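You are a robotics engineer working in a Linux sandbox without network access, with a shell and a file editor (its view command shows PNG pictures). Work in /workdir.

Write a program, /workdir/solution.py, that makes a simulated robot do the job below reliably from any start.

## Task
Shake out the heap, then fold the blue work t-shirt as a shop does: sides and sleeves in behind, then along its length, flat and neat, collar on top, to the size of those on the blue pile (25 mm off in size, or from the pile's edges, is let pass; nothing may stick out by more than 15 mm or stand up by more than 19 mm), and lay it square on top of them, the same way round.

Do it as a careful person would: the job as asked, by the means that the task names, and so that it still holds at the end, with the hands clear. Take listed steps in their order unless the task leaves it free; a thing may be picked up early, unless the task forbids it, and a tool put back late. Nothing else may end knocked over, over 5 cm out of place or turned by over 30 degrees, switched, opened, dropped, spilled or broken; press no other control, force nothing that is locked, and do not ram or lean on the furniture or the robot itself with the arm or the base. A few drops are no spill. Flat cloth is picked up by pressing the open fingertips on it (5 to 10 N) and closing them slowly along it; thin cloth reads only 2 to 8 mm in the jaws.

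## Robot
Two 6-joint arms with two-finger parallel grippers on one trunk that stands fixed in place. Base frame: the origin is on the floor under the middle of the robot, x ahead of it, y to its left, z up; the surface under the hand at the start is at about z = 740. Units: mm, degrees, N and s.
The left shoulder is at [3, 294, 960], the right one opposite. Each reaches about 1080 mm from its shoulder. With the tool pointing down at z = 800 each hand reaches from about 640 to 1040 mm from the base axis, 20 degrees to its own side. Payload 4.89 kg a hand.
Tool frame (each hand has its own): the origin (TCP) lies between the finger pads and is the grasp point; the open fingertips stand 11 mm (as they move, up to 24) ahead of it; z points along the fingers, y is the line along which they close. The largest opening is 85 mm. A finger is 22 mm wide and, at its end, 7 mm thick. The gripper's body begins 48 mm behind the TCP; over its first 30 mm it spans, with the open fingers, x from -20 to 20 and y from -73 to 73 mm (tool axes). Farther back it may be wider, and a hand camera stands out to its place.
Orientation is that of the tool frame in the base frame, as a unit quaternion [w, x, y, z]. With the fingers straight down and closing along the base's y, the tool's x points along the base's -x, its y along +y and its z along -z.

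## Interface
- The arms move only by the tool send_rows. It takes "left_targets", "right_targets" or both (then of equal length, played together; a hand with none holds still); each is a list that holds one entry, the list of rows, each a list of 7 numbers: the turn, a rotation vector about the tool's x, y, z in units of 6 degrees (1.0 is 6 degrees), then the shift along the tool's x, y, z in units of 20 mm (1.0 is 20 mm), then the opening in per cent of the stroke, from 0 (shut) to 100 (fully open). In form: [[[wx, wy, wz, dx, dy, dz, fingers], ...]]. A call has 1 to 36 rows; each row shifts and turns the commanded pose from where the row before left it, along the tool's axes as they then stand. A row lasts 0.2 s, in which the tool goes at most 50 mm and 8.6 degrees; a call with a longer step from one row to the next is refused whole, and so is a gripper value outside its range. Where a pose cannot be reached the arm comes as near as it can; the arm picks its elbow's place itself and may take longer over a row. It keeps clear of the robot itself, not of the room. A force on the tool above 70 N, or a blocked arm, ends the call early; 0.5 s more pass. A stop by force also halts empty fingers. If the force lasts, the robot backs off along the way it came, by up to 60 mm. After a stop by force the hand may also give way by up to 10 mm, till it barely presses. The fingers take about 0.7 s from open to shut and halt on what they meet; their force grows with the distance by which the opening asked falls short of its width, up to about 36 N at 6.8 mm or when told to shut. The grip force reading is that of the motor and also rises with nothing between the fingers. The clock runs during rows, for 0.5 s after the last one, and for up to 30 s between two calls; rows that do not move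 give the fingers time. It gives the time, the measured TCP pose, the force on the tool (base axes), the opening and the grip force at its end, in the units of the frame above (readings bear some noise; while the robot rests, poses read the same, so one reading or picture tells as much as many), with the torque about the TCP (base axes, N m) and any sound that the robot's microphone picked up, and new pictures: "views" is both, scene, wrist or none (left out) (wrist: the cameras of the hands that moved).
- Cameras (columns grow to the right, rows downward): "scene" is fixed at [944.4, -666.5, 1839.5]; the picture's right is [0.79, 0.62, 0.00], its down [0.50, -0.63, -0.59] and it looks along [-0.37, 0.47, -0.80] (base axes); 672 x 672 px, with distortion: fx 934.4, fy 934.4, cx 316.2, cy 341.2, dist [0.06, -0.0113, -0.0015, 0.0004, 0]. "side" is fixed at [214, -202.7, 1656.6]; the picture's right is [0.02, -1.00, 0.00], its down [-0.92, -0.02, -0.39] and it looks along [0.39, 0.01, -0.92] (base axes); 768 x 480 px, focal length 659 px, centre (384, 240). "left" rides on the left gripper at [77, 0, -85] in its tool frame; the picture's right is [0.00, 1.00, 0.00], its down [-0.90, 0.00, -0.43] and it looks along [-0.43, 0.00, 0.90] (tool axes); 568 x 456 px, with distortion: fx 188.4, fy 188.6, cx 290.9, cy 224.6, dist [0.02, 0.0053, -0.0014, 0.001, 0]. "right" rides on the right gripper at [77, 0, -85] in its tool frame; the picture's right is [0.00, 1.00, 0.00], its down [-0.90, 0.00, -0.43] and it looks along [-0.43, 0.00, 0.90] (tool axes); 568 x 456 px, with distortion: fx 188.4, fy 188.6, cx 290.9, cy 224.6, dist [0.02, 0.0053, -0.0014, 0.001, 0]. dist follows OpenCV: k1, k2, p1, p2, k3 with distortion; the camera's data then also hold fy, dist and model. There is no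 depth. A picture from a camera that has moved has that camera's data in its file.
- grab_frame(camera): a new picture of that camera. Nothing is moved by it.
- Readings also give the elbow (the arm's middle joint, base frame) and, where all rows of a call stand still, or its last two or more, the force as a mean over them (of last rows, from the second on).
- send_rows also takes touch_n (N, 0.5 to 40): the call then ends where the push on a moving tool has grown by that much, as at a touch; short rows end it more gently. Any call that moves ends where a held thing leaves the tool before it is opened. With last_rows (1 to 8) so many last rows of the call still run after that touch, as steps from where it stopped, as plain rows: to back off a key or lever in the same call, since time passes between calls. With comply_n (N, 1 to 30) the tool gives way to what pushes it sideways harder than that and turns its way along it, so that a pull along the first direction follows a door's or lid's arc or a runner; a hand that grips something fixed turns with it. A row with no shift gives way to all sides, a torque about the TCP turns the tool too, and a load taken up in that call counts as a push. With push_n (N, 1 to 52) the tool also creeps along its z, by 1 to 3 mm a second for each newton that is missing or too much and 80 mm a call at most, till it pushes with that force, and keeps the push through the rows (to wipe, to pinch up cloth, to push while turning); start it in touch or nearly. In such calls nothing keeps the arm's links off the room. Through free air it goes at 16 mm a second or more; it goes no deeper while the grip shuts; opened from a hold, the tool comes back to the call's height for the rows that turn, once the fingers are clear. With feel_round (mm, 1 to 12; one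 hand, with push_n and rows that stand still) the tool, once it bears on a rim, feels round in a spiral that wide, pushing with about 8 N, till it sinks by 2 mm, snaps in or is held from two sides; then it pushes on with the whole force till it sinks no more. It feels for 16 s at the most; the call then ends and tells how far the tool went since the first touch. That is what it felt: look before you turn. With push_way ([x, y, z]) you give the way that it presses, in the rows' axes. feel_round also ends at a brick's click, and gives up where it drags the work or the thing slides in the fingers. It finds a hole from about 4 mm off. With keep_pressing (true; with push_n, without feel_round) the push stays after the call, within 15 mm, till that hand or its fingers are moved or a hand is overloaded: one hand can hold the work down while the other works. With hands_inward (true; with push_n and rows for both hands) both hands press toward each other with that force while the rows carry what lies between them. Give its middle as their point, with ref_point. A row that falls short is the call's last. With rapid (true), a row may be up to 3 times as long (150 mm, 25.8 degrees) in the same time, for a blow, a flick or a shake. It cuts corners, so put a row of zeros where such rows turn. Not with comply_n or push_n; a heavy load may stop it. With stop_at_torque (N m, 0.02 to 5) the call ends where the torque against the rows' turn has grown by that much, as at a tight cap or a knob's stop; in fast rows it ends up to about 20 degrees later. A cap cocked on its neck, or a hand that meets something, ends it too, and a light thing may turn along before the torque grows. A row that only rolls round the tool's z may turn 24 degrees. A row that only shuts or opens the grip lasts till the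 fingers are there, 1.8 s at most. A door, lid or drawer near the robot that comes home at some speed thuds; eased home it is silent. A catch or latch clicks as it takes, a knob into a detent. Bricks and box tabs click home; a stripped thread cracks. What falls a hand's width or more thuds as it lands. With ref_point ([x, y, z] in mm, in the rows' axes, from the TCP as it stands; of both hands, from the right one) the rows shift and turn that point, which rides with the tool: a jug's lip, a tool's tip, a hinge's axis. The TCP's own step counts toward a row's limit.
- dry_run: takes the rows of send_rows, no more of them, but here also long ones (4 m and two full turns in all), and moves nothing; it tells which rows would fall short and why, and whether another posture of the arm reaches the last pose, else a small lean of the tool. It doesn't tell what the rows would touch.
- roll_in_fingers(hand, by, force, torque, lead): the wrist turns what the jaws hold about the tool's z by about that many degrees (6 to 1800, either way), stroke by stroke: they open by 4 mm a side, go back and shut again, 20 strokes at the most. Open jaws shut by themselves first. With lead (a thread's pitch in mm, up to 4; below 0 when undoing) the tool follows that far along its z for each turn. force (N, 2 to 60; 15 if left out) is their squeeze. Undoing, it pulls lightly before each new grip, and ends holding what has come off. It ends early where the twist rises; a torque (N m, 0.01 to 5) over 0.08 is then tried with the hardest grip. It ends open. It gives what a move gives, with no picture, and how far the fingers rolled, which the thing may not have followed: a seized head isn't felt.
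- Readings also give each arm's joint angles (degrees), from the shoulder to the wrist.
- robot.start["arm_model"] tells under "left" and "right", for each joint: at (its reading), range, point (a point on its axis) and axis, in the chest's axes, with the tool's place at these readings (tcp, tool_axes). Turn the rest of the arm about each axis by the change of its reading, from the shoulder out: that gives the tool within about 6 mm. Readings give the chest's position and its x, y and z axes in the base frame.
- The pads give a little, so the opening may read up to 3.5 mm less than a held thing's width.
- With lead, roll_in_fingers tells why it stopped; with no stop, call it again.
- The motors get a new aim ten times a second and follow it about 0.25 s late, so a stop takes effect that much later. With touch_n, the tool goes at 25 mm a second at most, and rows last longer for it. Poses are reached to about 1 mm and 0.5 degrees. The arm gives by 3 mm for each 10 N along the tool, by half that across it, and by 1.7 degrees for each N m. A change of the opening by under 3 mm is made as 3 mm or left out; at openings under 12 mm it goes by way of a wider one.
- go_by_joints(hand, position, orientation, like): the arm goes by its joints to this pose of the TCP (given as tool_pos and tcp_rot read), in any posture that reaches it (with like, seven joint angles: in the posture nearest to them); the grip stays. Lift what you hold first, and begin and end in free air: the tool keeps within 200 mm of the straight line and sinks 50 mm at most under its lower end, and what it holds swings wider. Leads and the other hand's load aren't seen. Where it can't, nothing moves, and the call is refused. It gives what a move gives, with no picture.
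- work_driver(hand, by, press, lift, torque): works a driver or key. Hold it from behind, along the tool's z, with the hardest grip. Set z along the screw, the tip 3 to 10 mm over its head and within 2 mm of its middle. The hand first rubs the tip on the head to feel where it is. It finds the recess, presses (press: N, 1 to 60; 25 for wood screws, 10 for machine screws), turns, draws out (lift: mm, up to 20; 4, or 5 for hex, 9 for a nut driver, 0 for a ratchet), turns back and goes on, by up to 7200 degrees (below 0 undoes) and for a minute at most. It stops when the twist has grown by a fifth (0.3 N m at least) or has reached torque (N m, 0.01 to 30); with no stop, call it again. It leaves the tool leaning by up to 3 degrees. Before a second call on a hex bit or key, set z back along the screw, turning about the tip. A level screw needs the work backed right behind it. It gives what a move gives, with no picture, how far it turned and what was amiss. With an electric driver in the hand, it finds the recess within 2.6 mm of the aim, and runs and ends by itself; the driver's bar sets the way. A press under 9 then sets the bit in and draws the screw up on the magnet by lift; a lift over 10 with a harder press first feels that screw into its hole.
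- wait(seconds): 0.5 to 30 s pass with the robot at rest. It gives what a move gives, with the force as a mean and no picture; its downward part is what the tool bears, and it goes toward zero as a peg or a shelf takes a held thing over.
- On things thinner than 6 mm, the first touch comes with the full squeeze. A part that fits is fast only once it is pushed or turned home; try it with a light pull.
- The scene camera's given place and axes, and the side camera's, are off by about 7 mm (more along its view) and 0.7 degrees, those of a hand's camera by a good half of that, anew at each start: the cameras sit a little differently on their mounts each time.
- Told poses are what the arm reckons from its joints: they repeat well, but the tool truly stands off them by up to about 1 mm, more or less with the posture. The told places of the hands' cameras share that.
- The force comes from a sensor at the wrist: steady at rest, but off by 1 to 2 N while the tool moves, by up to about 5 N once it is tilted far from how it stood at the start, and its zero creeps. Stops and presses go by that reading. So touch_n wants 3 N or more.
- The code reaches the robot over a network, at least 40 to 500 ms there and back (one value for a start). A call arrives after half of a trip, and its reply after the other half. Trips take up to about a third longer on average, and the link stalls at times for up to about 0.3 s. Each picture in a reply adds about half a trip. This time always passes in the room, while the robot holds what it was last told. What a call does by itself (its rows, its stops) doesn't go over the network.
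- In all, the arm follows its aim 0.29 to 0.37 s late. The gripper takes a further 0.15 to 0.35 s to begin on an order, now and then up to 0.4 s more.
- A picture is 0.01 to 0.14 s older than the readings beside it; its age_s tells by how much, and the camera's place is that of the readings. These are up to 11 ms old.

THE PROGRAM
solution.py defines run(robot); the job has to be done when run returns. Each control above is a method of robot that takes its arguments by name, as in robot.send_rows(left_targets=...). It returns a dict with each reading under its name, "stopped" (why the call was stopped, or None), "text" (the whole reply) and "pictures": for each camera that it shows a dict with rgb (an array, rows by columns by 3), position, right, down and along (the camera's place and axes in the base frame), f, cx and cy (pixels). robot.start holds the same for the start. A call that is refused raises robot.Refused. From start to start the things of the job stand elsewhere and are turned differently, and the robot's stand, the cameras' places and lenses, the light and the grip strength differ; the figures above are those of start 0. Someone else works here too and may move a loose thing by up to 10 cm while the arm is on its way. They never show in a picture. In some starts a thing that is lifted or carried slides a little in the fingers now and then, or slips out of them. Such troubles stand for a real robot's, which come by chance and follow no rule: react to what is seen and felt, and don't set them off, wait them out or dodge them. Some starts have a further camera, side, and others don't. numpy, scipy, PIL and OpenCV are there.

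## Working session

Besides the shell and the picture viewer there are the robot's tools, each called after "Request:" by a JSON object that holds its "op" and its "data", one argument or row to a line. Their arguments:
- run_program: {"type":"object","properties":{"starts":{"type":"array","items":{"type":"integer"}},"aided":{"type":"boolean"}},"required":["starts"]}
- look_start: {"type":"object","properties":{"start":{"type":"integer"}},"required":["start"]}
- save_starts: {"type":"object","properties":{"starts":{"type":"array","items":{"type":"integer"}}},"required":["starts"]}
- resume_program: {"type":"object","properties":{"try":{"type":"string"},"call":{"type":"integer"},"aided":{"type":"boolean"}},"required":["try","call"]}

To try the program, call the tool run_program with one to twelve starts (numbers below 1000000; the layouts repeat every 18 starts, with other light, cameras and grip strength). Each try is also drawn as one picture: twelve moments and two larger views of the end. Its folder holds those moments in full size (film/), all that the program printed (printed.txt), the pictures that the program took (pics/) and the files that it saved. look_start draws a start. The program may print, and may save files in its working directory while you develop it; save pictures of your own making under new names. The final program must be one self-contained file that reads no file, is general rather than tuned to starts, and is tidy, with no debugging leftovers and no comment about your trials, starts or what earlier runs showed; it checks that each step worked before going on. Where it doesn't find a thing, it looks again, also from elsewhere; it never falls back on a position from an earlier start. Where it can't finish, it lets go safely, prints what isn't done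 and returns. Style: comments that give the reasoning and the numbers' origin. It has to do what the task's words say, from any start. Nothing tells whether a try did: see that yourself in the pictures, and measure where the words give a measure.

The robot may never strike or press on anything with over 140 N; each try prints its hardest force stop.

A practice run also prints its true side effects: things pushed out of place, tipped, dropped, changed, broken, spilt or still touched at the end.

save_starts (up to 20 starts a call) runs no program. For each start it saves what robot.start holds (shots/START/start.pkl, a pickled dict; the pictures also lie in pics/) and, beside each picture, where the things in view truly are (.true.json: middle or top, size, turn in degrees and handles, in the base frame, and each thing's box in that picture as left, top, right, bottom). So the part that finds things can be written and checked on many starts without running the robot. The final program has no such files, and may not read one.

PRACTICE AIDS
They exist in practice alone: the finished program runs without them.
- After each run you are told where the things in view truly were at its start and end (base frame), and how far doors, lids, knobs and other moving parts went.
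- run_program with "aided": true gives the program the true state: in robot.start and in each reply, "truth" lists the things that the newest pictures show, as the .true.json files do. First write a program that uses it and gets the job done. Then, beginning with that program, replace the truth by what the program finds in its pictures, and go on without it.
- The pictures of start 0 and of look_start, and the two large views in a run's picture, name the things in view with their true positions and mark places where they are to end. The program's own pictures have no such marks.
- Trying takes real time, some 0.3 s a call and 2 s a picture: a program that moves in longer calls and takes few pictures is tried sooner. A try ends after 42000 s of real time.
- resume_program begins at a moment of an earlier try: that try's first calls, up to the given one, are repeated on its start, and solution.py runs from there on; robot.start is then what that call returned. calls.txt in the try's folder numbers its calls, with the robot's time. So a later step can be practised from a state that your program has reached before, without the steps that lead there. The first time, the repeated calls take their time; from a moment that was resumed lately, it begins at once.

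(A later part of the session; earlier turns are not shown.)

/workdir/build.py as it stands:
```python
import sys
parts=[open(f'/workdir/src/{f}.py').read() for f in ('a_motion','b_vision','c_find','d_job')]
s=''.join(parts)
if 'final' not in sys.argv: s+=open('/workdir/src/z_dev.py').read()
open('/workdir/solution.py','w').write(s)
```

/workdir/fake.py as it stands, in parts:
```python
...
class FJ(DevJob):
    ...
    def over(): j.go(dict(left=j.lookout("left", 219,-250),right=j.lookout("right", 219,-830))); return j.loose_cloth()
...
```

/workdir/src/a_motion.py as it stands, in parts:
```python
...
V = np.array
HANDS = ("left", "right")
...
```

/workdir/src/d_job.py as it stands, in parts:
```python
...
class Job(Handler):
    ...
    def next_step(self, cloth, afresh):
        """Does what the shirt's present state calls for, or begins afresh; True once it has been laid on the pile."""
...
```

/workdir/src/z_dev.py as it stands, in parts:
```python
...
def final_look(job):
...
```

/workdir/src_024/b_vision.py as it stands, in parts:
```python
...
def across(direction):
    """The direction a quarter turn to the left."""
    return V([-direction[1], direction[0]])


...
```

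```bash
cd /workdir && cat src/a_motion.py
```

```text
import numpy as np
import cv2
from scipy import ndimage, optimize
from scipy.spatial import distance
from scipy.spatial.transform import Rotation

V = np.array
HANDS = ("left", "right")
OTHER = {"left": "right", "right": "left"}
UP = V([0.0, 0.0, 1.0])
SHOULDER = {"left": V([60.0, 420.0, 960.0]), "right": V([60.0, -420.0, 960.0])}   # where the first two axes cross
TOP = 740.0                      # height of the table, from the robot's description
DEPTH, WIDTH = 820.0, 1142.0     # the table, measured in rectified pictures
HOLD = 24.0                      # pinched cloth leaves the shut fingertips so far ahead of the TCP; positions mean this point


class Trouble(Exception):
    """A step did not work; the caller may try again."""


def unit(v):
    v = V(v, float)
    return v / max(np.linalg.norm(v), 1e-9)


def heading(v):
    return float(np.degrees(np.arctan2(v[1], v[0])))


def towards(deg):
    return V([np.cos(np.radians(deg)), np.sin(np.radians(deg))])


def wrap(deg, period=360.0):
    return (deg + period / 2) % period - period / 2


def at(xy, height):
    """The point so high over a place on the table."""
    return V([xy[0], xy[1], TOP + height])


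# ---------------------------------------------------------------- arms and room

def posture(roll=0.0, lean=0.0, azimuth=0.0):
    """Tool axes: pointing down, rolled about the vertical, then leant toward an azimuth."""
    e = np.stack(np.broadcast_arrays(azimuth, -V(lean), V(roll) - azimuth), -1)
    return Rotation.from_euler("ZYZ", e, degrees=True).as_matrix() @ np.diag([-1.0, 1.0, -1.0])


def roll_of(axes):
    q = Rotation.from_matrix(axes @ np.diag([-1.0, 1.0, -1.0])).as_quat()
    return wrap(float(np.degrees(2 * np.arctan2(q[2], q[3]))))


def bearing(hand, p):
    return heading(p - SHOULDER[hand])


def arm_shape(hand, p, axes):
    """Balls that cover the arm (n x m x 3, radii m) and its margin to the joint limits, for n tool poses.

    Link lengths come from robot.start["arm_model"]; the elbow is up, as at the start.
    """
    s = 1 if hand == "left" else -1
    base = SHOULDER[hand]
    x, y, z = axes[:, :, 0], axes[:, :, 1], axes[:, :, 2]
    p = p - HOLD * z
    w3 = p - 242 * z
    d = w3 - base
    r = np.hypot(d[:, 0], d[:, 1])
    a = np.arctan2(d[:, 1], d[:, 0]) + s * np.arcsin(134 / np.maximum(r, 135))
    out = np.stack([np.cos(a), np.sin(a), 0 * a], 1)
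    inward = s * np.stack([np.sin(a), -np.cos(a), 0 * a], 1)
    zr, zi = (z * out).sum(1), (z * inward).sum(1)
    n = np.maximum(np.hypot(zr, z[:, 2]), 1e-6)
    link = (zr[:, None] * UP - z[:, 2:] * out) / n[:, None]
    w2 = w3 - 100 * link
    w1 = w2 - 127 * inward
    er, eu = ((w1 - base) * out).sum(1), w1[:, 2] - base[2]
    reach = np.hypot(er, eu)
    q3 = np.arccos(np.clip((reach ** 2 - 425 ** 2 - 392 ** 2) / (2 * 425 * 392), -1, 1))
    q2 = np.arctan2(er, eu) - np.arctan2(392 * np.sin(q3), 425 + 392 * np.cos(q3))
    q4 = np.degrees(q2 + q3 + np.arctan2(link[:, 2], (link * out).sum(1)))
    q5 = np.degrees(np.arctan2(n, zi))
    q6 = np.degrees(np.arctan2((np.cross(link, x) * z).sum(1), -(link * x).sum(1)))
    elbow = base + 425 * (np.sin(q2)[:, None] * out + np.cos(q2)[:, None] * UP) + 7 * inward
    parts = [(base + 138 * inward,) * 2 + (87, 1), (base + 138 * inward, elbow + 131 * inward, 72, 5),
             (elbow, elbow, 64, 1), (elbow, w1, 46, 7),
             (w1 - 18 * inward, w2, 50, 3), (w2 - 15 * link, w3, 48, 3), (w3 - 15 * z, p - 105 * z, 46, 4),
             (p - 55 * z - 45 * y, p - 55 * z + 45 * y, 27, 3), (p + 77 * x - 90 * z,) * 2 + (26, 1),
             (p + 8 * z,) * 2 + (16, 1)]
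    balls = np.stack([u + (w - u) * t for u, w, _, k in parts for t in np.linspace(0, 1, k)], 1)
    radii = V([float(rad) for _, _, rad, k in parts for _ in range(k)])
    # A degree from a limit counts as 3 mm; the wrist also stays 20 degrees off its straight (singular) pose.
    margin = np.min([2 * (815 - reach), r - 198, 3 * (163 - np.degrees(q3)), 3 * (q5 - 20), 3 * (162 - q5),
                     3 * (170 - abs(q6)), 3 * (q4 + 20), 3 * (250 - q4)], 0)
    return balls, radii, margin


# Keep-out boxes from the table's near left corner (x ahead, y left, z from the floor), triangulated with
# the hand cameras: back wall, right wall, the rack on the left, the wall shelf, its two brackets, and the
# motorbike that stands on a lift behind the left elbow.
ROOM = V([[[DEPTH, -3000, 0], [3000, 3000, 3000]], [[-3000, -3000, 0], [3000, -WIDTH, 3000]],
          [[360, 8, 0], [900, 900, 1780]], [[588, -1050, 1455], [900, -95, 2300]],
          [[680, -241, 1320], [900, -211, 1460]], [[680, -935, 1320], [900, -905, 1460]],
          [[-1200, 70, 1100], [-420, 2500, 1900]]], float)


def room_gap(balls, radii, corner):
    q = balls - V([corner[0], corner[1], 0.0])
    gap = np.min([np.linalg.norm(np.maximum(np.maximum(lo - q, q - hi), 0), axis=2) for lo, hi in ROOM], 0)
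    # All but the fingertips stay off the table; its height is known well, so 20 mm of the margin are waived.
    over = balls[:, :-1, 2] - radii[:-1] - TOP + 20
    return np.minimum((gap - radii).min(1), over.min(1))


def arms_gap(a, b, radii):
    """Least distance between each of the shapes a and the one shape b; both are known well, so 20 mm are added."""
    gaps = distance.cdist(b, a.reshape(-1, 3)) - radii[:, None]
    return (gaps.min(0).reshape(len(a), -1) - radii).min(1) + 20


def crowding(gap):
    """Cost of a clearance: none from 45 mm on, steep below 15 mm."""
    return (np.maximum(45 - gap, 0) / 15) ** 2 + 3 * np.maximum(15 - gap, 0)


LEANS = V([(0, 0)] + [(t, a) for t in range(12, 97, 12) for a in range(-180, 180, 45 if t < 20 else 20)], float)


def finger_reach(opening):
    """How far the fingertips stand ahead of the TCP: 11 mm open, 24 mm shut, on the arc of their linkage."""
    return float(np.interp(opening, [0, 25, 40, 60, 75, 85], [24, 24, 22.8, 19, 14.5, 11]))


class Arms:
    """Moves both hands along straight legs and leans the tools so that the arms clear the room."""

    def __init__(self, robot):
        self.robot, self.last = robot, robot.start
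        self.opening = {h: 0.0 if self.width(h) < 12 else min(self.width(h), 85.0) for h in HANDS}
        self.corner = None

    def pos(self, hand):
        return self.last[hand + "_tool_pos"] + HOLD * self.axes(hand)[:, 2]

    def axes(self, hand):
        return Rotation.from_quat(np.roll(self.last[hand + "_tcp_rot"], -1)).as_matrix()

    def force(self, hand):
        return V(self.last[hand + "_force"], float)

    def width(self, hand):
        return self.last[hand + "_gripper_width"]

    def cost(self, hand, p, axes):
        balls, radii, margin = arm_shape(hand, p, axes)
        return crowding(room_gap(balls, radii, self.corner)) + crowding(margin)

    def effort(self, hand, p):
        """How hard a point is to reach with a lean that still allows a pinch."""
        leans = LEANS[LEANS[:, 0] <= 36]
        return float((self.cost(hand, p, posture(0, *leans.T)) + (leans[:, 0] / 15) ** 2).min())

    def pair_costs(self, ways):
        """For poses {hand: (places, axes, costs)}, the cost of each left one with each right one."""
        ways = {**{hand: (self.pos(hand), self.axes(hand)[None], 0) for hand in HANDS}, **ways}
        own = [cost + self.cost(hand, p, axes) for hand, (p, axes, cost) in ways.items()]
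        (left, radii, _), (right, _, _) = [arm_shape(hand, *way[:2]) for hand, way in ways.items()]
        return own[0][:, None] + own[1] + crowding(V([arms_gap(right, balls, radii) for balls in left]))

    def easiest(self, ways):
        """The numbers of the poses that best clear the room and each other."""
        costs = self.pair_costs(ways)
        return {hand: i for hand, i in zip(HANDS, np.unravel_index(costs.argmin(), costs.shape)) if hand in ways}

    def _knots(self, legs):
        """Cuts the legs into pieces of at most 140 mm, at whose ends the lean can be chosen."""
        now = {h: dict(p=self.pos(h), roll=roll_of(self.axes(h)), axes=self.axes(h), open=self.opening[h])
               for h in HANDS}
        knots = [dict(now)]
        for leg in legs:
            end = {}
            for h in HANDS:
                way = leg.get(h, {})
                axes = way.get("axes", None if "p" in way or "roll" in way else "keep")
                roll = roll_of(axes) if isinstance(axes, np.ndarray) else way.get("roll", now[h]["roll"])
                end[h] = dict(p=V(way.get("p", now[h]["p"]), float), roll=roll, axes=axes,
                              open=way.get("open", now[h]["open"]))
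            # The last joint cannot pass half a turn from the way the arm points.
            rolls = {h: [bearing(h, w["p"]) + wrap(w["roll"] - bearing(h, w["p"])) for w in (now[h], end[h])] for h in HANDS}
            n = 1 + int(max(max(np.linalg.norm(end[h]["p"] - now[h]["p"]) / 140, np.ptp(rolls[h]) / 60) for h in HANDS))
            for i in range(1, n + 1):
                knot = dict(step=leg.get("step", 46.0), rows=leg.get("rows", 1) / n)
                for h in HANDS:
                    a, b = now[h], end[h]
                    free = i < n and not isinstance(b["axes"], str)
                    knot[h] = dict(b, p=a["p"] + (b["p"] - a["p"]) * i / n, axes=None if free else b["axes"],
                                   roll=np.interp(i, (0, n), rolls[h]))
                knots.append(knot)
            now = end
        return knots

    @staticmethod
    def _choices(before, way, last):
        """The tool axes that a hand may have at a knot, and the cost of turning from each of the last ones to each."""
        if isinstance(way["axes"], str):
            return last, np.where(np.eye(len(last)), 0, np.inf)
        axes = posture(way["roll"], *LEANS.T) if way["axes"] is None else way["axes"][None]
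        trace = last.reshape(-1, 9) @ axes.reshape(-1, 9).T
        turn = np.degrees(np.arccos(np.clip((trace - 1) / 2, -1, 1)))
        room = 14 + np.linalg.norm(way["p"] - before["p"]) / 8
        return axes, (turn / room) ** 2 + 3.5 * (1 + axes[:, 2, 2])

    def _lean(self, knots):
        """The cheapest chain of tool axes for both hands over the knots: clear, upright and without quick turns."""
        options, total, back = [[knots[0][h]["axes"][None] for h in HANDS]], np.zeros((1, 1)), []
        for before, knot in zip(knots, knots[1:]):
            axes, turns = zip(*[self._choices(before[h], knot[h], last) for h, last in zip(HANDS, options[-1])])
            by_right = total[:, :, None] + turns[1]
            by_left = by_right.min(1)[:, None] + turns[0][:, :, None]
            total = by_left.min(0) + self.pair_costs({h: (knot[h]["p"], a, 0) for h, a in zip(HANDS, axes)})
            options.append(axes)
            back.append((by_left.argmin(0), by_right.argmin(1)))
        picks = [np.unravel_index(total.argmin(), total.shape)]
        for from_left, from_right in back[::-1]:
            left = from_left[picks[0]]
            picks.insert(0, (left, from_right[left, picks[0][1]]))
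        return {h: [axes[i][pick[i]] for axes, pick in zip(options, picks)] for i, h in enumerate(HANDS)}

    def plan(self, legs, turn=8.3):
        """Poses and openings of each row, and the least clearance to the room, the limits and the other arm."""
        knots = self._knots(legs)
        moving = [h for h in HANDS if any(h in leg for leg in legs)]
        chain = self._lean(knots)
        track = {h: [] for h in HANDS}
        for i in range(1, len(knots)):
            a, b = knots[i - 1], knots[i]
            spin = {h: Rotation.from_matrix(chain[h][i - 1].T @ chain[h][i]).as_rotvec() for h in HANDS}
            n = int(np.ceil(max([b["rows"]] + [np.linalg.norm(b[h]["p"] - a[h]["p"]) / b["step"] for h in HANDS]
                                + [np.degrees(np.linalg.norm(spin[h])) / turn for h in HANDS])))
            for h in HANDS:
                track[h] += [(a[h]["p"] + (b[h]["p"] - a[h]["p"]) * k / n,
                              chain[h][i - 1] @ Rotation.from_rotvec(spin[h] * k / n).as_matrix(), b[h]["open"])
                             for k in range(1, n + 1)]
        shapes = {h: arm_shape(h, V([t[0] for t in track[h]]), V([t[1] for t in track[h]])) for h in HANDS}
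        radii = shapes["left"][1]
        gaps = dict(room=min(room_gap(shapes[h][0], radii, self.corner).min() for h in moving),
                    limits=min(shapes[h][2].min() for h in moving),
                    arms=min(arms_gap(a[None], b, radii)[0] for a, b in zip(shapes["left"][0], shapes["right"][0])))
        return {h: track[h] for h in moving}, gaps

    def move(self, *legs, look=False, **options):
        """Each leg gives for a hand p, roll or axes, and open (mm); and step (mm a row) or rows."""
        track, gaps = self.plan(legs, 16.0 if options.get("rapid") else 8.3)
        now = [arm_shape(h, self.pos(h), self.axes(h)[None]) for h in track]
        # An arm that already stands too near may still move away.
        if gaps["room"] < min([3] + [room_gap(balls, radii, self.corner)[0] - 1 for balls, radii, _ in now]):
            raise Trouble("no way that is clear of the furniture")
        count = len(next(iter(track.values())))
        for first in range(0, count, 36):
            call = dict(options)
            for h, poses in track.items():
                p, axes, rows = self.pos(h), self.axes(h), []
                if first:
                    p, axes = track[h][first - 1][:2]
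                for q, turned, opening in poses[first:first + 36]:
                    spin = Rotation.from_matrix(axes.T @ turned).as_rotvec(degrees=True)
                    shift = axes.T @ (q - p - HOLD * (turned - axes)[:, 2])
                    rows.append([float(v) for v in (*spin / 6, *shift / 20, opening / 0.85)])
                    p, axes, self.opening[h] = q, turned, opening
                call[h + "_targets"] = [rows]
            if look and first + 36 >= count:
                call["views"] = "wrist"
            self._call(call)
            if self.last["stopped"]:
                break
        return self.last

    def send(self, hands, rows, **options):
        """The same rows, as they are, for some hands."""
        self._call({**{hand + "_targets": [rows] for hand in hands}, **options})
        self.opening.update({hand: rows[-1][6] * 0.85 for hand in hands})

    def _call(self, call):
        try:
            self.last = self.robot.send_rows(**call)
        except self.robot.Refused as refusal:
            raise Trouble(f"a move was refused ({refusal})")
```

```bash
cd /workdir && cat src/b_vision.py src/c_find.py; cat v/end.py; cat fake.py
```

```text
# ---------------------------------------------------------------- seeing the table from above

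CELL = 2.0                       # mm a cell of the map; a hand camera resolves about 4 mm from its lookout
ORIGIN = V([80.0, -920.0])
GRID = ORIGIN + CELL * np.stack(np.mgrid[:620, :800], -1)
PILE_TOP = 39.0                  # two folded shirts, by triangulation


def cell(xy):
    """Column and row of a place, as OpenCV counts them."""
    return (V(xy, float) - ORIGIN)[..., ::-1] / CELL


def sample(layer, xy):
    col, row = np.moveaxis(cell(xy), -1, 0)
    return ndimage.map_coordinates(layer, [row, col], order=1, output=float)


def across(direction):
    """The direction a quarter turn to the left."""
    return V([-direction[1], direction[0]])


def project(camera, points):
    """Pixels and depths of points; those behind the lens or beyond its model land far outside."""
    q = (points - V(camera["position"])) @ V([camera["right"], camera["down"], camera["along"]]).T
    depth = np.maximum(q[..., 2], 1.0)
    x, y = q[..., 0] / depth, q[..., 1] / depth
    r2 = x * x + y * y
    k1, k2, p1, p2, k3 = camera.get("dist", [0.0] * 5)
    gain = 1 + r2 * (k1 + r2 * (k2 + r2 * k3))
    u = camera["cx"] + camera["f"] * (x * gain + 2 * p1 * x * y + p2 * (r2 + 2 * x * x))
    v = camera["cy"] + camera.get("fy", camera["f"]) * (y * gain + 2 * p2 * x * y + p1 * (r2 + 2 * y * y))
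    return np.where((r2 > 7)[..., None], -1e4, np.stack([u, v], -1)), depth


def own_outline(arms, hand):
    """Mask of what the robot hides of a hand's picture: that hand's fingers and the other arm."""
    camera = arms.last["pictures"][hand]
    hidden = np.zeros(camera["rgb"].shape[:2], np.uint8)
    half = arms.width(hand) / 2
    tip = finger_reach(2 * half) + 3
    for s in (-1, 1):
        pad = [(x, s * y, z) for x in (-13, 13) for y in (half - 4, half + 14) for z in (tip, tip - 45)]
        link = [(x, s * y, z) for x in (-18, 18) for y, z in ((half - 3, tip - 38), (half + 22, tip - 38), (8, -55), (75, -55))]
        for part in (pad, link):
            pixels = project(camera, arms.last[hand + "_tool_pos"] + V(part) @ arms.axes(hand).T)[0]
            cv2.fillConvexPoly(hidden, cv2.convexHull(pixels[pixels[:, 0] > -1e3].astype(np.int32)), 1)
    hidden[int(0.7 * len(hidden)):] = 1
    other = OTHER[hand]
    balls, radii, _ = arm_shape(other, arms.pos(other), arms.axes(other)[None])
    eye = V(camera["position"])
    for ball, radius in zip(balls[0], radii + 22):
        side = unit(np.cross(ball - eye, UP))
        rim = towards(np.arange(0, 360, 30)).T @ V([side, unit(np.cross(ball - eye, side))])
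        pixels = project(camera, ball + radius * rim)[0]
        if (pixels[:, 0] > -1e3).any():
            cv2.fillConvexPoly(hidden, cv2.convexHull(pixels[pixels[:, 0] > -1e3].astype(np.int32)), 1)
    return hidden


class View:
    """A hand camera's picture, laid onto a level plane so high over the table."""

    def __init__(self, camera, hidden, height):
        self.camera, self.height = camera, height
        pixels = project(camera, np.dstack([GRID, np.full(GRID.shape[:2], TOP + height)]))[0].astype(np.float32)
        self.rgb = cv2.remap(camera["rgb"].astype(np.float32), pixels, None, cv2.INTER_LINEAR)
        self.seen = cv2.erode(cv2.remap(1 - hidden, pixels, None, cv2.INTER_NEAREST), np.ones((5, 5))) > 0
        # Most of the view is grey table, which gives the camera's colour cast.
        red, _, blue = np.moveaxis(cv2.GaussianBlur(self.rgb, (0, 0), 0.8) + 3, -1, 0)
        tint = (blue - red) / (blue + red)
        self.tint = tint - np.median(tint[self.seen & (abs(tint) < 0.15)])
        # Tint is about 0.4 on the shirts, 0 on the table and the white print, and -0.3 on the orange print.
        self.blue = np.clip(self.tint / 0.2 - 0.5, 0, 1) * self.seen

    def behind(self, pile):
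        """The cells that the pile covers from this camera, whose error grows with the distance."""
        eye = V(self.camera["position"])
        corners = pile.corners(12 + np.linalg.norm(pile.centre - eye[:2]) / 35)
        corners = np.vstack([corners, pile.point(pile.length / 2 + 32, V([-95, 95]))])
        shadow = [eye[:2] + (corners - eye[:2]) * (eye[2] - TOP - self.height) / (eye[2] - TOP - z) for z in (0, PILE_TOP)]
        return polygon(cv2.convexHull(np.vstack(shadow).astype(np.float32))[:, 0])


def polygon(corners):
    mask = np.zeros(GRID.shape[:2], np.uint8)
    cv2.fillPoly(mask, [np.round(cell(corners) * 16).astype(np.int32)], 1, shift=4)
    return mask > 0


def find_table(views):
    """The near left corner: where the table's rectangle runs along most brightness steps."""
    rows, cols = int(DEPTH / CELL), int(WIDTH / CELL)
    score = 0
    for view in views:
        grey = np.log(view.rgb.mean(2) + 12)
        plain = ndimage.binary_erosion(view.seen & (view.tint < 0.2), iterations=6)
        # Steps are averaged over 80 mm along an edge, which cancels the stains, and capped, so that length counts.
        ahead, aside = [np.minimum(abs(ndimage.uniform_filter1d(
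            plain * ndimage.gaussian_filter(grey, 2.5, order=order), 40, axis)), 0.025)
            for order, axis in (((1, 0), 1), ((0, 1), 0))]
        ahead, aside = np.cumsum(ahead, 1), np.cumsum(aside, 0)
        ahead, aside = ahead[:, cols:] - ahead[:, :-cols], aside[rows:] - aside[:-rows]
        score = score + ahead[rows:] + ahead[:-rows] + aside[:, cols:] + aside[:, :-cols]
    row, col = np.unravel_index(ndimage.gaussian_filter(score, 2).argmax(), score.shape)
    return GRID[row, col + cols]


# ---------------------------------------------------------------- finding the pile and the shirt

# Sizes of the work shirt, measured on it lying flat and on the pile. Places along it count from the back of the neck.
LENGTH, HEM, PRINT = 660.0, 475.0, 258.0     # length, width and the middle of the chest print
FOLDED = (340.0, 272.0)          # a shirt on the pile, from its fold to its shoulders; the collar adds 25


class Rect:
    """A rectangle on the table; its axis points to the collar."""

    def __init__(self, centre, axis, length, width):
        self.centre, self.axis, self.length, self.width = V(centre, float), unit(axis), length, width

    def point(self, along, aside=0.0):
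        return self.centre + np.multiply.outer(along, self.axis) + np.multiply.outer(aside, across(self.axis))

    def corners(self, margin=0.0):
        return self.point(V([1, 1, -1, -1]) * (self.length / 2 + margin), V([1, -1, -1, 1]) * (self.width / 2 + margin))

    def local(self, points):
        return (points - self.centre) @ V([self.axis, across(self.axis)]).T

    def beyond(self, points):
        """How far points lie outside; negative inside."""
        return (abs(self.local(points)) - V([self.length, self.width]) / 2).max(-1)


def disc(radius):
    return cv2.getStructuringElement(cv2.MORPH_ELLIPSE, (2 * int(radius / CELL) + 1,) * 2)


def morph(mask, operation, radius):
    return cv2.morphologyEx(mask.astype(np.uint8), operation, disc(radius)) > 0


class Cloth:
    """The blue cloth in some views, within a region and leaving out what a box on the table covers."""

    def __init__(self, views, region, box=None, earlier=None):
        seen = V([view.seen & region & (box is None or ~view.behind(box)) for view in views])
        blue = V([view.blue for view in views])
        if earlier:
            # An earlier look stands in for what is hidden now.
            blue, seen = np.where(seen, blue, earlier.all), seen | earlier.seen
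        self.seen = seen.any(0)
        mean = (blue * seen).sum(0) / np.maximum(seen.sum(0), 1)
        # What stands up hides table behind it, elsewhere for each camera: cloth is only where all agree.
        filled = V([ndimage.binary_fill_holes(morph(layer > 0.5, cv2.MORPH_CLOSE, 10)) for layer in blue * seen])
        self.all = morph(self.seen & (filled | ~seen).all(0), cv2.MORPH_OPEN, 6)
        self.any = filled.any(0)
        labels = ndimage.label(self.all)[0]
        self.mask = labels == 1 + np.bincount(labels.ravel(), minlength=2)[1:].argmax()
        self.points = GRID[self.mask]
        self.area = len(self.points) * CELL ** 2
        inner = morph(self.all, cv2.MORPH_ERODE, 12)
        self.ink = inner & self.seen & (mean < 0.5)
        # For edges the cameras are averaged, which halves their errors.
        self.cover = np.where(self.seen, np.maximum(mean, inner), np.nan)

    def edge(self, starts, direction, reach):
        """How far from each start the cloth ends, along a direction; NaN where no end is seen."""
        values = sample(self.cover, np.atleast_2d(starts)[:, None] + np.arange(reach)[:, None] * direction)
        first = (values > 0.5).argmin(1)
        return np.where((first > 0) & (values[np.arange(len(first)), first] <= 0.5), first - 0.5, np.nan)

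    def print_centre(self, region):
        """The middle of the chest print, or None if under half of its 12000 square mm show."""
        ink = GRID[self.ink & region]
        return ink.mean(0) if len(ink) * CELL ** 2 > 6000 else None

    def fit(self, rect):
        """Moves a rectangle's four sides onto the cloth's edges; stray points, where other cloth touches, count little."""
        for _ in range(2):
            found = []
            for side, out in enumerate((rect.axis, across(rect.axis), -rect.axis, -across(rect.axis))):
                half, span = (rect.width / 2, rect.length) if side % 2 else (rect.length / 2, rect.width)
                places = np.linspace(-0.4, 0.4, 17) * span
                gaps = self.edge(rect.centre + (half - 35) * out + places[:, None] * across(out), out, 75) - 35
                found += [(side, place, gap) for place, gap in zip(places, gaps) if np.isfinite(gap)]
            if len(found) < 20:
                return None
            side, place, gap = V(found).T
            x = optimize.least_squares(lambda x: np.append(x[side.astype(int)] - x[4] * place - gap, x[:4] / 10),
                                       np.zeros(5), loss="cauchy", f_scale=3).x
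            rect = Rect(rect.point((x[0] - x[2]) / 2, (x[1] - x[3]) / 2), rect.axis + x[4] * across(rect.axis),
                        rect.length + x[0] + x[2], rect.width + x[1] + x[3])
        return rect

    def facing(self, rect, sign):
        """The rectangle turned so that the print lies on the given side of its middle; None without a print."""
        centre = self.print_centre(polygon(rect.corners()))
        if centre is None:
            return None
        return Rect(rect.centre, rect.axis * sign * np.sign(rect.local(centre)[0]), rect.length, rect.width)

    def tip(self, score):
        """The end of the cloth where a score of its points is highest, and the way out of the cloth there."""
        end = self.points[score > score.max() - 3].mean(0)
        end = self.points[np.linalg.norm(self.points - end, axis=1).argmin()]
        return end, unit(end - self.points[np.linalg.norm(self.points - end, axis=1) < 55].mean(0))

    def tip_near(self, place, out):
        """The end that sticks out farthest along a direction, within 60 mm of a place."""
        return self.tip(self.points @ out - 1000 * (np.linalg.norm(self.points - place, axis=1) > 60))


def find_pile(cloth, last=None):
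    """The pile is the printed blue rectangle with bare table round it."""
    coarse = 4
    layer = cv2.resize(cloth.all.astype(np.float32), None, fx=1 / coarse, fy=1 / coarse, interpolation=cv2.INTER_AREA)
    places = GRID[coarse // 2::coarse, coarse // 2::coarse]
    offsets = CELL * coarse * np.stack(np.mgrid[-36:37, -36:37], -1)
    # Somebody may shift it by 100 mm, but no farther.
    far = 0 if last is None else np.linalg.norm(places - last.centre, axis=2) > 130
    best = (0.6, None)
    for angle in range(0, 180, 5):
        beyond = Rect((0, 0), towards(angle), *FOLDED).beyond(offsets)
        inside, ring = beyond < -5, (beyond > 12) & (beyond < 40)
        score = cv2.filter2D(layer, -1, inside / inside.sum() - ring / ring.sum(), borderType=cv2.BORDER_CONSTANT) - far
        if score.max() > best[0]:
            best = score.max(), Rect(places.reshape(-1, 2)[score.argmax()], towards(angle), *FOLDED)
    rect = best[1] and cloth.fit(best[1])
    rect = rect and cloth.facing(rect, -1)
    # The outline is that of both shirts, and the lower one lies turned by 3 degrees to the right.
    return rect and Rect(rect.centre, towards(heading(rect.axis) + 1.4), rect.length, rect.width)


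def lobe_score(cloth):
    """How far each point sticks out from the cloth's bulk: most at the end of a sleeve or at a corner."""
    # The bulk stands high, so it is taken with all that it hides from either camera.
    depth = ndimage.distance_transform_edt(cloth.any & morph(cloth.mask, cv2.MORPH_DILATE, 50))
    return (ndimage.distance_transform_edt(depth < 0.6 * depth.max()) * CELL)[cloth.mask]


def far_corners(cloth, angle):
    """The left and the right corner of the cloth's end at a heading."""
    return [cloth.tip(cloth.points @ towards(angle + turn))[0] for turn in (40, -40)]


def find_hem(cloth):
    """The hem's left and right corner, if it lies open and away from the robot: a square end of the shirt's width."""
    best = (0.86, None)
    points = cloth.points[::3]
    for angle in range(-40, 41, 2):
        ahead, left = towards(angle), across(towards(angle))
        along = points @ ahead
        aside = points[along > along.max() - 130] @ left
        if HEM - 55 < np.ptp(aside) < HEM + 40:
            band = np.stack(np.meshgrid(along.max() - np.arange(2, 130, 4), np.linspace(aside.min(), aside.max(), 50)), -1)
            cover = sample(cloth.cover, band @ V([ahead, left]))
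            best = max(best, (np.nanmean(cover), angle), key=lambda option: option[0])
    if best[1] is None:
        return None
    ends = far_corners(cloth, best[1])
    return ends if HEM - 65 < np.linalg.norm(ends[0] - ends[1]) < HEM + 30 else None


def find_flat(cloth):
    """The body's rectangle, if the shirt lies flat and on its back, with the hem away from the robot."""
    hem, centre = far_corners(cloth, -10), cloth.print_centre(cloth.mask)
    axis = across(unit(hem[0] - hem[1]))
    # Only the half below the sleeves has straight sides.
    lower = cloth.fit(Rect(np.mean(hem, 0) + 160 * axis, axis, 320, HEM))
    if lower is None or centre is None or abs(lower.width - HEM) > 25:
        return None
    along, aside = lower.local(centre)
    if abs(along + lower.length / 2 + PRINT - LENGTH) > 45 or abs(aside) > 35:
        return None
    body = Rect(lower.point(along + PRINT - LENGTH / 2), lower.axis, LENGTH, lower.width)
    # 130 mm from the middle, the shoulders' edge is 20 mm short of the neck.
    return body if sample(cloth.mask, body.point(LENGTH / 2 - 55, V([-130, 130]))).min() > 0.5 else None


def find_strip(cloth):
    """The shirt with its sides folded in: a full rectangle of its whole length, print up."""
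    centre, size, angle = cv2.minAreaRect(cloth.points.astype(np.float32))
    rect = Rect(centre, towards(angle + 90 * (size[1] > size[0])), max(size), min(size))
    if not LENGTH - 130 < rect.length < LENGTH + 35 or rect.width > FOLDED[1] + 40 or cloth.area < 0.8 * rect.length * rect.width:
        return None
    rect = cloth.fit(rect)
    rect = rect and cloth.facing(rect, 1)
    if rect is None or abs(wrap(heading(rect.axis) - 90)) > 40:
        return None
    # The collar may hang over the table's edge and the hem may touch the pile, so the print gives the place.
    along = rect.local(cloth.print_centre(cloth.mask))[0]
    return Rect(rect.point(along + PRINT - LENGTH / 2), rect.axis, LENGTH, rect.width)
# usage: end.py runs [starts]  -> v/e.png (top view in the pile's true frame + two silhouettes with height lines at 20 and 38 over the pile)
import sys,os; sys.path.insert(0,'/workdir')
from vt import *
from v.t2 import PIL
def norm(im): im=im.astype(np.float32); return np.clip(im*150/np.percentile(im,80),0,255).astype(np.uint8)[...,::-1].copy()
def ortho(cam,c,yaw,h,s=1.0,L=215,W=200):
    ax=towards(yaw); u,w=np.mgrid[L:-L:-1/s,W:-W:-1/s]
    P=np.dstack([c[0]+u*ax[0]-w*ax[1],c[1]+u*ax[1]+w*ax[0],np.full(u.shape,TOP+h)])
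    return cv2.remap(cam['rgb'],project(cam,P)[0].astype(np.float32),None,cv2.INTER_CUBIC)
def elev(cam,c,W=260):
    d=unit(V(c[:2])-V(cam['position'][:2])); z,w=np.mgrid[110:-15:-1.,W:-W:-2*W/400]
    P=np.dstack([c[0]-w*d[1],c[1]+w*d[0],TOP+z]); im=norm(cv2.remap(cam['rgb'],project(cam,P)[0].astype(np.float32),None,cv2.INTER_CUBIC))
    for h in (39,59,77): im[110-h,::6]=(0,255,255)
    cv2.putText(im,f"az {heading(d):.0f} eye {cam['position'][2]-779:.0f}",(4,120),0,.4,(0,255,255)); return im
if __name__=='__main__':
  ims=[];lab=[]
  for d in sorted(sum([glob.glob(f'/workdir/runs/{r}_start*') for r in sys.argv[1].split(',')],[]),key=lambda d:(d.split('/')[-1][:3],int(d.split('start')[1]))):
    st=int(d.split('start')[1])
    if sys.argv[2:] and str(st) not in sys.argv[2:]: continue
    for f in sorted(glob.glob(d+'/state*_end.pkl')):
      last,corner,pile=pickle.load(open(f,'rb')); p=PIL[st%18]
      im=norm(ortho(last['pictures']['right'],p,p[2]+90,58))
      cv2.rectangle(im,(200-143,215-186),(200+143,215+186),(0,255,255),1)
      col=[im]
      for n in ('side','diag'):
        g=f.replace('_end','_'+n)
        if os.path.exists(g): r=pickle.load(open(g,'rb'))[0]; col.append(elev(r['pictures'][r.get('hand','right')],p))
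      ims.append(np.vstack(col)); lab.append(d.split('/')[-1]+' '+(open(d+'/variant.py').readline().strip()[:30] if os.path.exists(d+'/variant.py') else ''))
      for o in last.get('truth') or []:
        if o['name']=='blue work t-shirt':
            R_=Rect(p[:2],towards(p[2]+90),1,1); L=lambda q: np.round(np.append(R_.local(V(q[:2])),q[2]-779)).astype(int).tolist()
            print(d.split('/')[-1],'top',o['top_z']-779,'mid',L(o['centre']),'neck',L(o['neck']),'corners',[L(q) for q in o['corners']],'own',[L(q) for q in o['own_corners']])
  cv2.imwrite('/workdir/v/e.png',mont(ims,min(len(ims),3 if len(ims)<7 else 4),400,lab))
import sys,pickle,os,copy
os.makedirs('/tmp/fk_start0',exist_ok=True); os.chdir('/tmp/fk_start0')
exec(open('/workdir/solution.py').read())
from v.t2 import TAB,PIL
LINES=[]
exec(os.environ.get('VAR',''))
def log(*a): LINES.append(' '.join(map(str,a)))
def snap(*a,**k): pass
DevJob.keep=lambda *a: None
class F:
    Refused=KeyError
    def __init__(s,i):
        s.start=pickle.load(open(f'/workdir/shots/{i}/start.pkl','rb')); s.st=dict(s.start); s.st.update(stopped=None,text='',clock=0.)
    def send_rows(s,**k):
        st=dict(s.st)
        for h in HANDS:
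            if h+'_targets' not in k: continue
            rows=k[h+'_targets'][0]; assert len(rows)<=36
            if 'touch_n' in k: rows=rows[:max(1,len(rows)//2)]
            p=V(st[h+'_tool_pos'],float); R=Rotation.from_quat(np.roll(st[h+'_tcp_rot'],-1))
            m=3 if k.get('rapid') else 1
            for r in rows:
                assert np.linalg.norm(r[3:6])*20<=50*m and np.linalg.norm(r[:3])*6<=8.6*m and 0<=r[6]<=100,r
                p=p+R.apply(V(r[3:6])*20); R=R*Rotation.from_rotvec(V(r[:3])*6,degrees=True)
            st[h+'_tool_pos']=p; st[h+'_tcp_rot']=np.roll(R.as_quat(),1); st[h+'_gripper_width']=max(rows[-1][6]*.85,4)
        st['clock']=round(st['clock']+.5+.2*len(rows),1); s.st=st; return st
class FV:
    def __init__(s,mask,ink): s.seen=np.ones_like(mask); s.blue=(mask&~ink)*1.; s.rgb=None
    def behind(s,p): return polygon(p.corners(14))
def inkof(r): return polygon(Rect(r.point(LENGTH/2-PRINT),r.axis,100,110).corners())
class FJ(DevJob):
    ink=np.zeros(GRID.shape[:2],bool)
    def views(s,hands=HANDS,height=3): return [FV(s.mask,s.ink)]
    def loose_cloth(s,hands=HANDS):
        if len(hands)==2: return super().loose_cloth()
        s.n+=1; S=lambda *p: polygon(V([s.spot(*q) for q in p]))
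        s.mask=[S((150,-60),(495,-440),(380,-480),(200,-200)),S((110,-30),(500,-300),(520,-480),(110,-730)),S((110,-140),(580,-140),(580,-615),(110,-615))][min(s.n-1,2)]
        return super().loose_cloth(hands)
for i in map(int,sys.argv[2:] or range(18)):
    LINES.clear(); j=FJ(F(i)); j.arms.corner=V(TAB[i],float); j.n=0
    j.table=polygon(j.spot(0, 0) + V([[-30, 0], [DEPTH, 0], [DEPTH, -WIDTH], [-30, -WIDTH]]))
    j.pile=Rect(V(PIL[i][:2])+V([-10,-3]),towards(PIL[i][2]+89),343,273)
    tip=V(pickle.load(open(__import__('glob').glob(f'/workdir/runs/01[78]_start{i}/b.pkl')[0],'rb'))['truth'][0]['own_corners'][2][:2])+V([-10,15])
    def over(): j.go(dict(left=j.lookout("left", 219,-250),right=j.lookout("right", 219,-830))); return j.loose_cloth()
    try:
        j.mask=polygon(V([tip,tip+(250,-60),tip+(250,150)])); j.best_end=180; j.spread(over())
        j.next_step(over(),False)
        neck,way=j.flat_place(); b=Rect(neck+330*towards(way),-towards(way),660,475); j.mask=polygon(Rect(b.point(-10),b.axis,640,475).corners()); j.ink=inkof(b)
        j.next_step(over(),False)
        m=j.grip_line()[0]; yl=max(min(j.pile.corners()[:,1].max()+632,j.spot(0,-20)[1]),j.spot(0,-80)[1])
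        b=Rect((j.spot(48+STRIP/2,0)[0],yl+36-330),(0,1),660,STRIP); j.mask=polygon(b.corners()); j.ink=inkof(b)
        j.next_step(over(),False); final_look(j)
    except Trouble as e: LINES.append('TROUBLE '+str(e)); print('TROUBLE',e)
    print(i,'clock',j.arms.last['clock'],'flat',j.flat_place()[0]-j.arms.corner,j.flat_place()[1])
    for l in LINES:
        if l.startswith('====='): stage=l.split()[1]
        m=re.search(r"'room': (-?\d+), 'limits': (-?\d+), 'arms': (-?\d+)",l)
        if sys.argv[1]=='v' or 'NEAR' in l or (m and min(map(int,m.groups()))<int(sys.argv[1])): print('   ',stage if 'stage' in dir() else '',l)
```

```bash
cd /workdir && head -c 1500 runs/030_start32/calls.txt; echo; tail -8 runs/030_start32/calls.txt | cut -c1-300; ls runs/030_start32; python v/end.py 027,030 | cut -c1-220; cat v/t2.py | head -12
```

```text
1 2.8 s send_rows
2 4.0 s send_rows
3 7.6 s send_rows
4 9.1 s send_rows
5 12.1 s send_rows
6 13.4 s send_rows
7 21.6 s send_rows
8 22.8 s send_rows
9 26.1 s send_rows
10 27.6 s send_rows
11 31.1 s send_rows
12 32.3 s send_rows
13 37.5 s send_rows
14 40.1 s send_rows
15 44.8 s send_rows
16 52.4 s send_rows
17 58.3 s send_rows
18 61.6 s send_rows
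19 64.8 s send_rows
20 70.0 s send_rows
21 71.6 s send_rows
22 74.1 s send_rows
23 75.4 s send_rows
24 81.4 s send_rows
25 82.8 s send_rows
26 88.3 s send_rows
27 92.6 s send_rows
28 96.5 s send_rows
29 100.7 s send_rows
30 102.5 s send_rows
31 106.0 s send_rows
32 107.2 s send_rows
33 115.7 s send_rows
34 117.3 s send_rows
35 124.9 s send_rows
36 127.8 s send_rows
37 131.4 s send_rows
38 136.4 s send_rows
39 138.8 s send_rows
40 142.2 s send_rows
41 143.5 s send_rows
42 152.1 s send_rows
43 153.1 s send_rows
44 162.8 s send_rows
45 166.8 s send_rows
46 170.3 s send_rows
47 174.5 s send_rows
48 175.8 s send_rows
49 178.1 s send_rows
50 179.0 s send_rows

43 153.1 s send_rows
44 162.8 s send_rows
45 166.8 s send_rows
46 170.3 s send_rows
47 174.5 s send_rows
48 175.8 s send_rows
49 178.1 s send_rows
50 179.0 s send_rows
calls.txt
film
film.png
log.txt
look01_over.png
look02_loose.png
look03_loose.png
look04_over.png
look05_over.png
look06_over.png
pics
printed.txt
solution.py
state01_hover.pkl
state01_over.pkl
state02_hover.pkl
state02_loose.pkl
state03_loose.pkl
state04_hover.pkl
state04_over.pkl
state05_hover.pkl
state05_over.pkl
state06_hover.pkl
state06_over.pkl
state07_diag.pkl
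state07_end.pkl
state07_side.pkl
variant.py
027_start28 top 46.0 mid [-27, -6, 15] neck [164, 13, 2] corners [[155, -131, 6], [161, 94, 17], [-178, 117, 25], [-196, -120, 22]] own [[83, 34, 6], [74, -32, 14], [73, 23, 8], [50, -86, 29]]
027_start31 top 45.0 mid [-29, -8, 16] neck [146, -9, 2] corners [[141, -141, 7], [154, 105, 14], [-184, 118, 18], [-187, -137, 23]] own [[91, 37, 7], [76, -56, 11], [45, -22, 19], [39, -45, 33]]
027_start36 top 38.0 mid [-30, -14, 14] neck [164, -24, 2] corners [[159, 105, 11], [-184, 119, 25], [-203, -126, 11], [144, -149, -9]] own [[78, 18, 4], [61, -67, 4], [64, -23, 1], [62, -51, 27]]
027_start39 top 41.0 mid [-21, -7, 14] neck [176, -14, 2] corners [[165, -132, 22], [156, 113, 14], [-178, 119, 29], [-189, -116, 19]] own [[85, 34, 11], [96, -55, 12], [74, 2, 3], [66, -47, 22]]
027_start47 top 46.0 mid [-39, -8, 16] neck [142, -13, 2] corners [[147, 105, 10], [-183, 139, 22], [-210, -130, 16], [127, -152, 5]] own [[54, 51, 2], [71, -73, 5], [49, -51, 11], [56, -14, 17]]
027_start48 top 5.0 mid [49, 486, -32] neck [75, 189, -37] corners [[350, 319, -31], [202, 765, -29], [-135, 807, -37], [-166, 247, -22]] own [[-70, 811, -37], [132, 725, -38], [307, 361, -38], [-78, 278, -30]]
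030_start20 top 38.0 mid [-13, -19, 12] neck [174, -29, 2] corners [[160, 121, 10], [-166, 125, 17], [-181, -130, 24], [146, -170, -7]] own [[112, 53, 8], [96, -118, 10], [103, -39, 5], [73, -22, 10]]
030_start32 top 40.0 mid [-19, -7, 14] neck [175, -27, 2] corners [[162, 131, 15], [-174, 134, 20], [-186, -137, 23], [149, -158, 9]] own [[89, 57, 15], [85, -68, 6], [78, -12, 10], [82, 0, 13]]
030_start40 top 38.0 mid [-13, 0, 12] neck [178, 6, 2] corners [[147, 151, 5], [-166, 135, 22], [-181, -124, 24], [147, -166, 4]] own [[107, 61, 8], [109, -72, 5], [96, 11, 6], [75, -15, 17]]
030_start45 top 39.0 mid [-5, -8, 12] neck [191, -18, -3] corners [[144, -167, -16], [169, 138, 17], [-169, 130, 22], [-173, -135, 13]] own [[112, 83, 7], [101, -101, 6], [114, -41, 7], [88, -3, 9]]
030_start52 top 45.0 mid [-23, -2, 12] neck [167, 13, 2] corners [[144, -144, -2], [147, 158, 6], [-190, 129, 25], [-185, -132, 17]] own [[92, 81, 13], [86, -124, 2], [94, -44, 1], [59, 9, 22]]
030_start66 top 44.0 mid [-16, -4, 14] neck [181, -6, 2] corners [[156, -149, 14], [171, 118, 33], [-178, 126, 10], [-180, -126, 23]] own [[91, 71, 15], [81, -82, 8], [84, -29, 2], [98, -18, 17]]
from vt import *
import time
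TAB={0:(274,338),1:(372,543),2:(188,550),3:(324,496),4:(268,443),5:(274,345),6:(373,540),7:(276,347),8:(320,545),9:(274,442),10:(326,493),11:(222,391),12:(228,295),13:(322,502),14:(222,491),15:(274,436),16:(230,390),17:(373,545)}
PIL={0:(537,-450,-95),1:(619,-309,-92),2:(409,-303,-94),3:(555,-354,-89),4:(496,-375,-90),5:(530,-496,-88),6:(629,-303,-95),7:(541,-549,-102),8:(590,-349,-77),9:(523,-349,-87),10:(578,-330,-80),11:(439,-493,-89),12:(446,-572,-87),13:(577,-324,-83),14:(468,-309,-96),15:(516,-371,-98),16:(465,-510,-86),17:(627,-258,-99)}
def table(c): return polygon(V(c)+V([[-30,0],[DEPTH,0],[DEPTH,-WIDTH],[-30,-WIDTH]]))
def margin(c,tip):
    depth = ndimage.distance_transform_edt(c.any & morph(c.mask, cv2.MORPH_DILATE, 50)); b=(ndimage.distance_transform_edt(depth < 0.6 * depth.max()) * CELL)[c.mask]
    return round(b.max()),round(b[np.linalg.norm(c.points-tip,axis=1)>70].max())
if __name__=='__main__':
  ims=[]
  for i in range(18):
    A=survey(i,'b'); t=time.time()
```

```bash
cd /workdir && python build.py && cat > /tmp/leans.py <<'EOF'
import sys,re
src=open('/workdir/fake.py').read()
src=src.replace("j.next_step(over(),False); final_look(j)","""
        o=j.arms.plan; TR=[]
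        def pl(*a,**k):
            r=o(*a,**k); TR.append(r[0]); return r
        j.arms.plan=pl
        j.next_step(over(),False)
        t=TR[-1]; ax=j.pile.axis
        for h in HANDS:
            hs=V([x[0][2]-779 for x in t[h]]); ks=[int(np.argmax(hs<q)) for q in (300,170,90,45)]+[int(hs.argmin())]
            print('   ',h,[(int(hs[k]),round(float(np.degrees(np.arcsin(t[h][k][1][:2,2]@ax)))),round(float(np.degrees(np.arcsin(t[h][k][1][:2,2]@across(ax)))))) for k in ks])
""".strip())
exec(src)
EOF
for i in 10 13 0 3 11 2 14 4 9 16 12; do (cp /tmp/leans.py /workdir/_l.py; python _l.py -999 $i > /tmp/l_$i.txt 2>&1) & done; wait; for i in 10 13 0 3 11 2 14 4 9 16 12; do cat /tmp/l_$i.txt | cut -c1-150; done; rm _l.py
```

```text
    left [(288, 8, -19), (157, 0, 0), (77, 0, 0), (37, 0, 0), (14, 0, 0)]
    right [(288, 0, 0), (157, 0, 0), (77, 0, 0), (37, 0, 0), (14, 0, 0)]
10 clock 168.7 flat [   0. -350.] -10
    left [(288, 9, -19), (157, 0, 0), (77, 0, 0), (37, 0, 0), (14, 0, 0)]
    right [(288, 0, 0), (157, 0, 0), (77, 0, 0), (37, 0, 0), (14, 0, 0)]
13 clock 169.9 flat [  15. -350.] -10
    left [(288, 23, -33), (157, 7, -6), (77, 0, 0), (37, 0, 0), (14, 0, 0)]
    right [(288, 0, 0), (157, 0, 0), (77, 0, 0), (37, 0, 0), (14, 0, 0)]
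0 clock 169.9 flat [  30. -350.] -10
    left [(288, 16, -14), (157, 0, 0), (77, 0, 0), (37, 0, 0), (14, 0, 0)]
    right [(288, -8, -8), (157, -6, -6), (77, 0, 0), (37, 0, 0), (14, 0, 0)]
3 clock 169.1 flat [  15. -350.] -10
    left [(288, 16, -28), (157, -2, -11), (77, -15, -8), (37, -25, -9), (14, -34, -12)]
    right [(288, -8, -8), (157, -8, -8), (77, -13, -12), (37, -20, -17), (14, -27, -22)]
11 clock 170.7 flat [  60. -350.] -10
    lay_flat      NEAR left rack row 11 ball 14 25 [ 335.6  -62.6 1293.9]
    left [(288, 1, -9), (157, 0, 0), (77, 0, 0), (37, 0, 0), (14, 0, 0)]
    right [(288, 1, -12), (157, -8, -9), (77, -15, -10), (37, -24, -11), (14, -32, -14)]
2 clock 170.5 flat [  90. -360.] -5
    left [(288, 7, -6), (157, 0, 0), (77, 0, 0), (37, 0, 0), (14, 0, 0)]
    right [(288, 0, 0), (157, 0, 0), (77, -6, -1), (37, -15, -2), (14, -24, -3)]
14 clock 169.9 flat [  60. -360.] -5
    left [(288, 11, -17), (157, 0, 0), (77, 0, 0), (37, 0, 0), (14, 0, 0)]
    right [(288, 0, 0), (157, 0, 0), (77, -6, 0), (37, -12, 0), (14, -12, 0)]
4 clock 169.1 flat [  30. -350.] -10
    lay_flat      NEAR left rack row 12 ball 14 24 [ 310.2  -47.3 1305.2]
    left [(288, 10, -18), (157, 0, 0), (77, 0, 0), (37, 0, 0), (14, 0, 0)]
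    right [(288, 0, 0), (157, 0, 0), (77, -4, -4), (37, -9, -8), (14, -9, -8)]
9 clock 169.9 flat [  30. -350.] -10
    lay_flat      NEAR left rack row 12 ball 14 24 [ 310.3  -47.2 1305.2]
    left [(288, 14, -29), (157, -3, -11), (77, -9, -8), (37, -12, -8), (14, -23, -7)]
    right [(288, -9, -8), (157, -9, -8), (77, -9, -8), (37, -11, -10), (14, -19, -14)]
16 clock 169.5 flat [  60. -360.] -5
    left [(288, 19, -39), (157, 1, -24), (77, -9, -22), (37, -16, -21), (14, -28, -21)]
    right [(288, 0, 0), (157, 0, 0), (77, -4, -4), (37, -11, -10), (14, -19, -15)]
12 clock 171.5 flat [  60. -320.] -10
    lay_flat      NEAR left rack row 2 ball 10 20 [ 341.3  -55.4 1096.9]
    lay_flat      NEAR left rack row 9 ball 14 23 [ 320.8  -53.1 1315. ]
```

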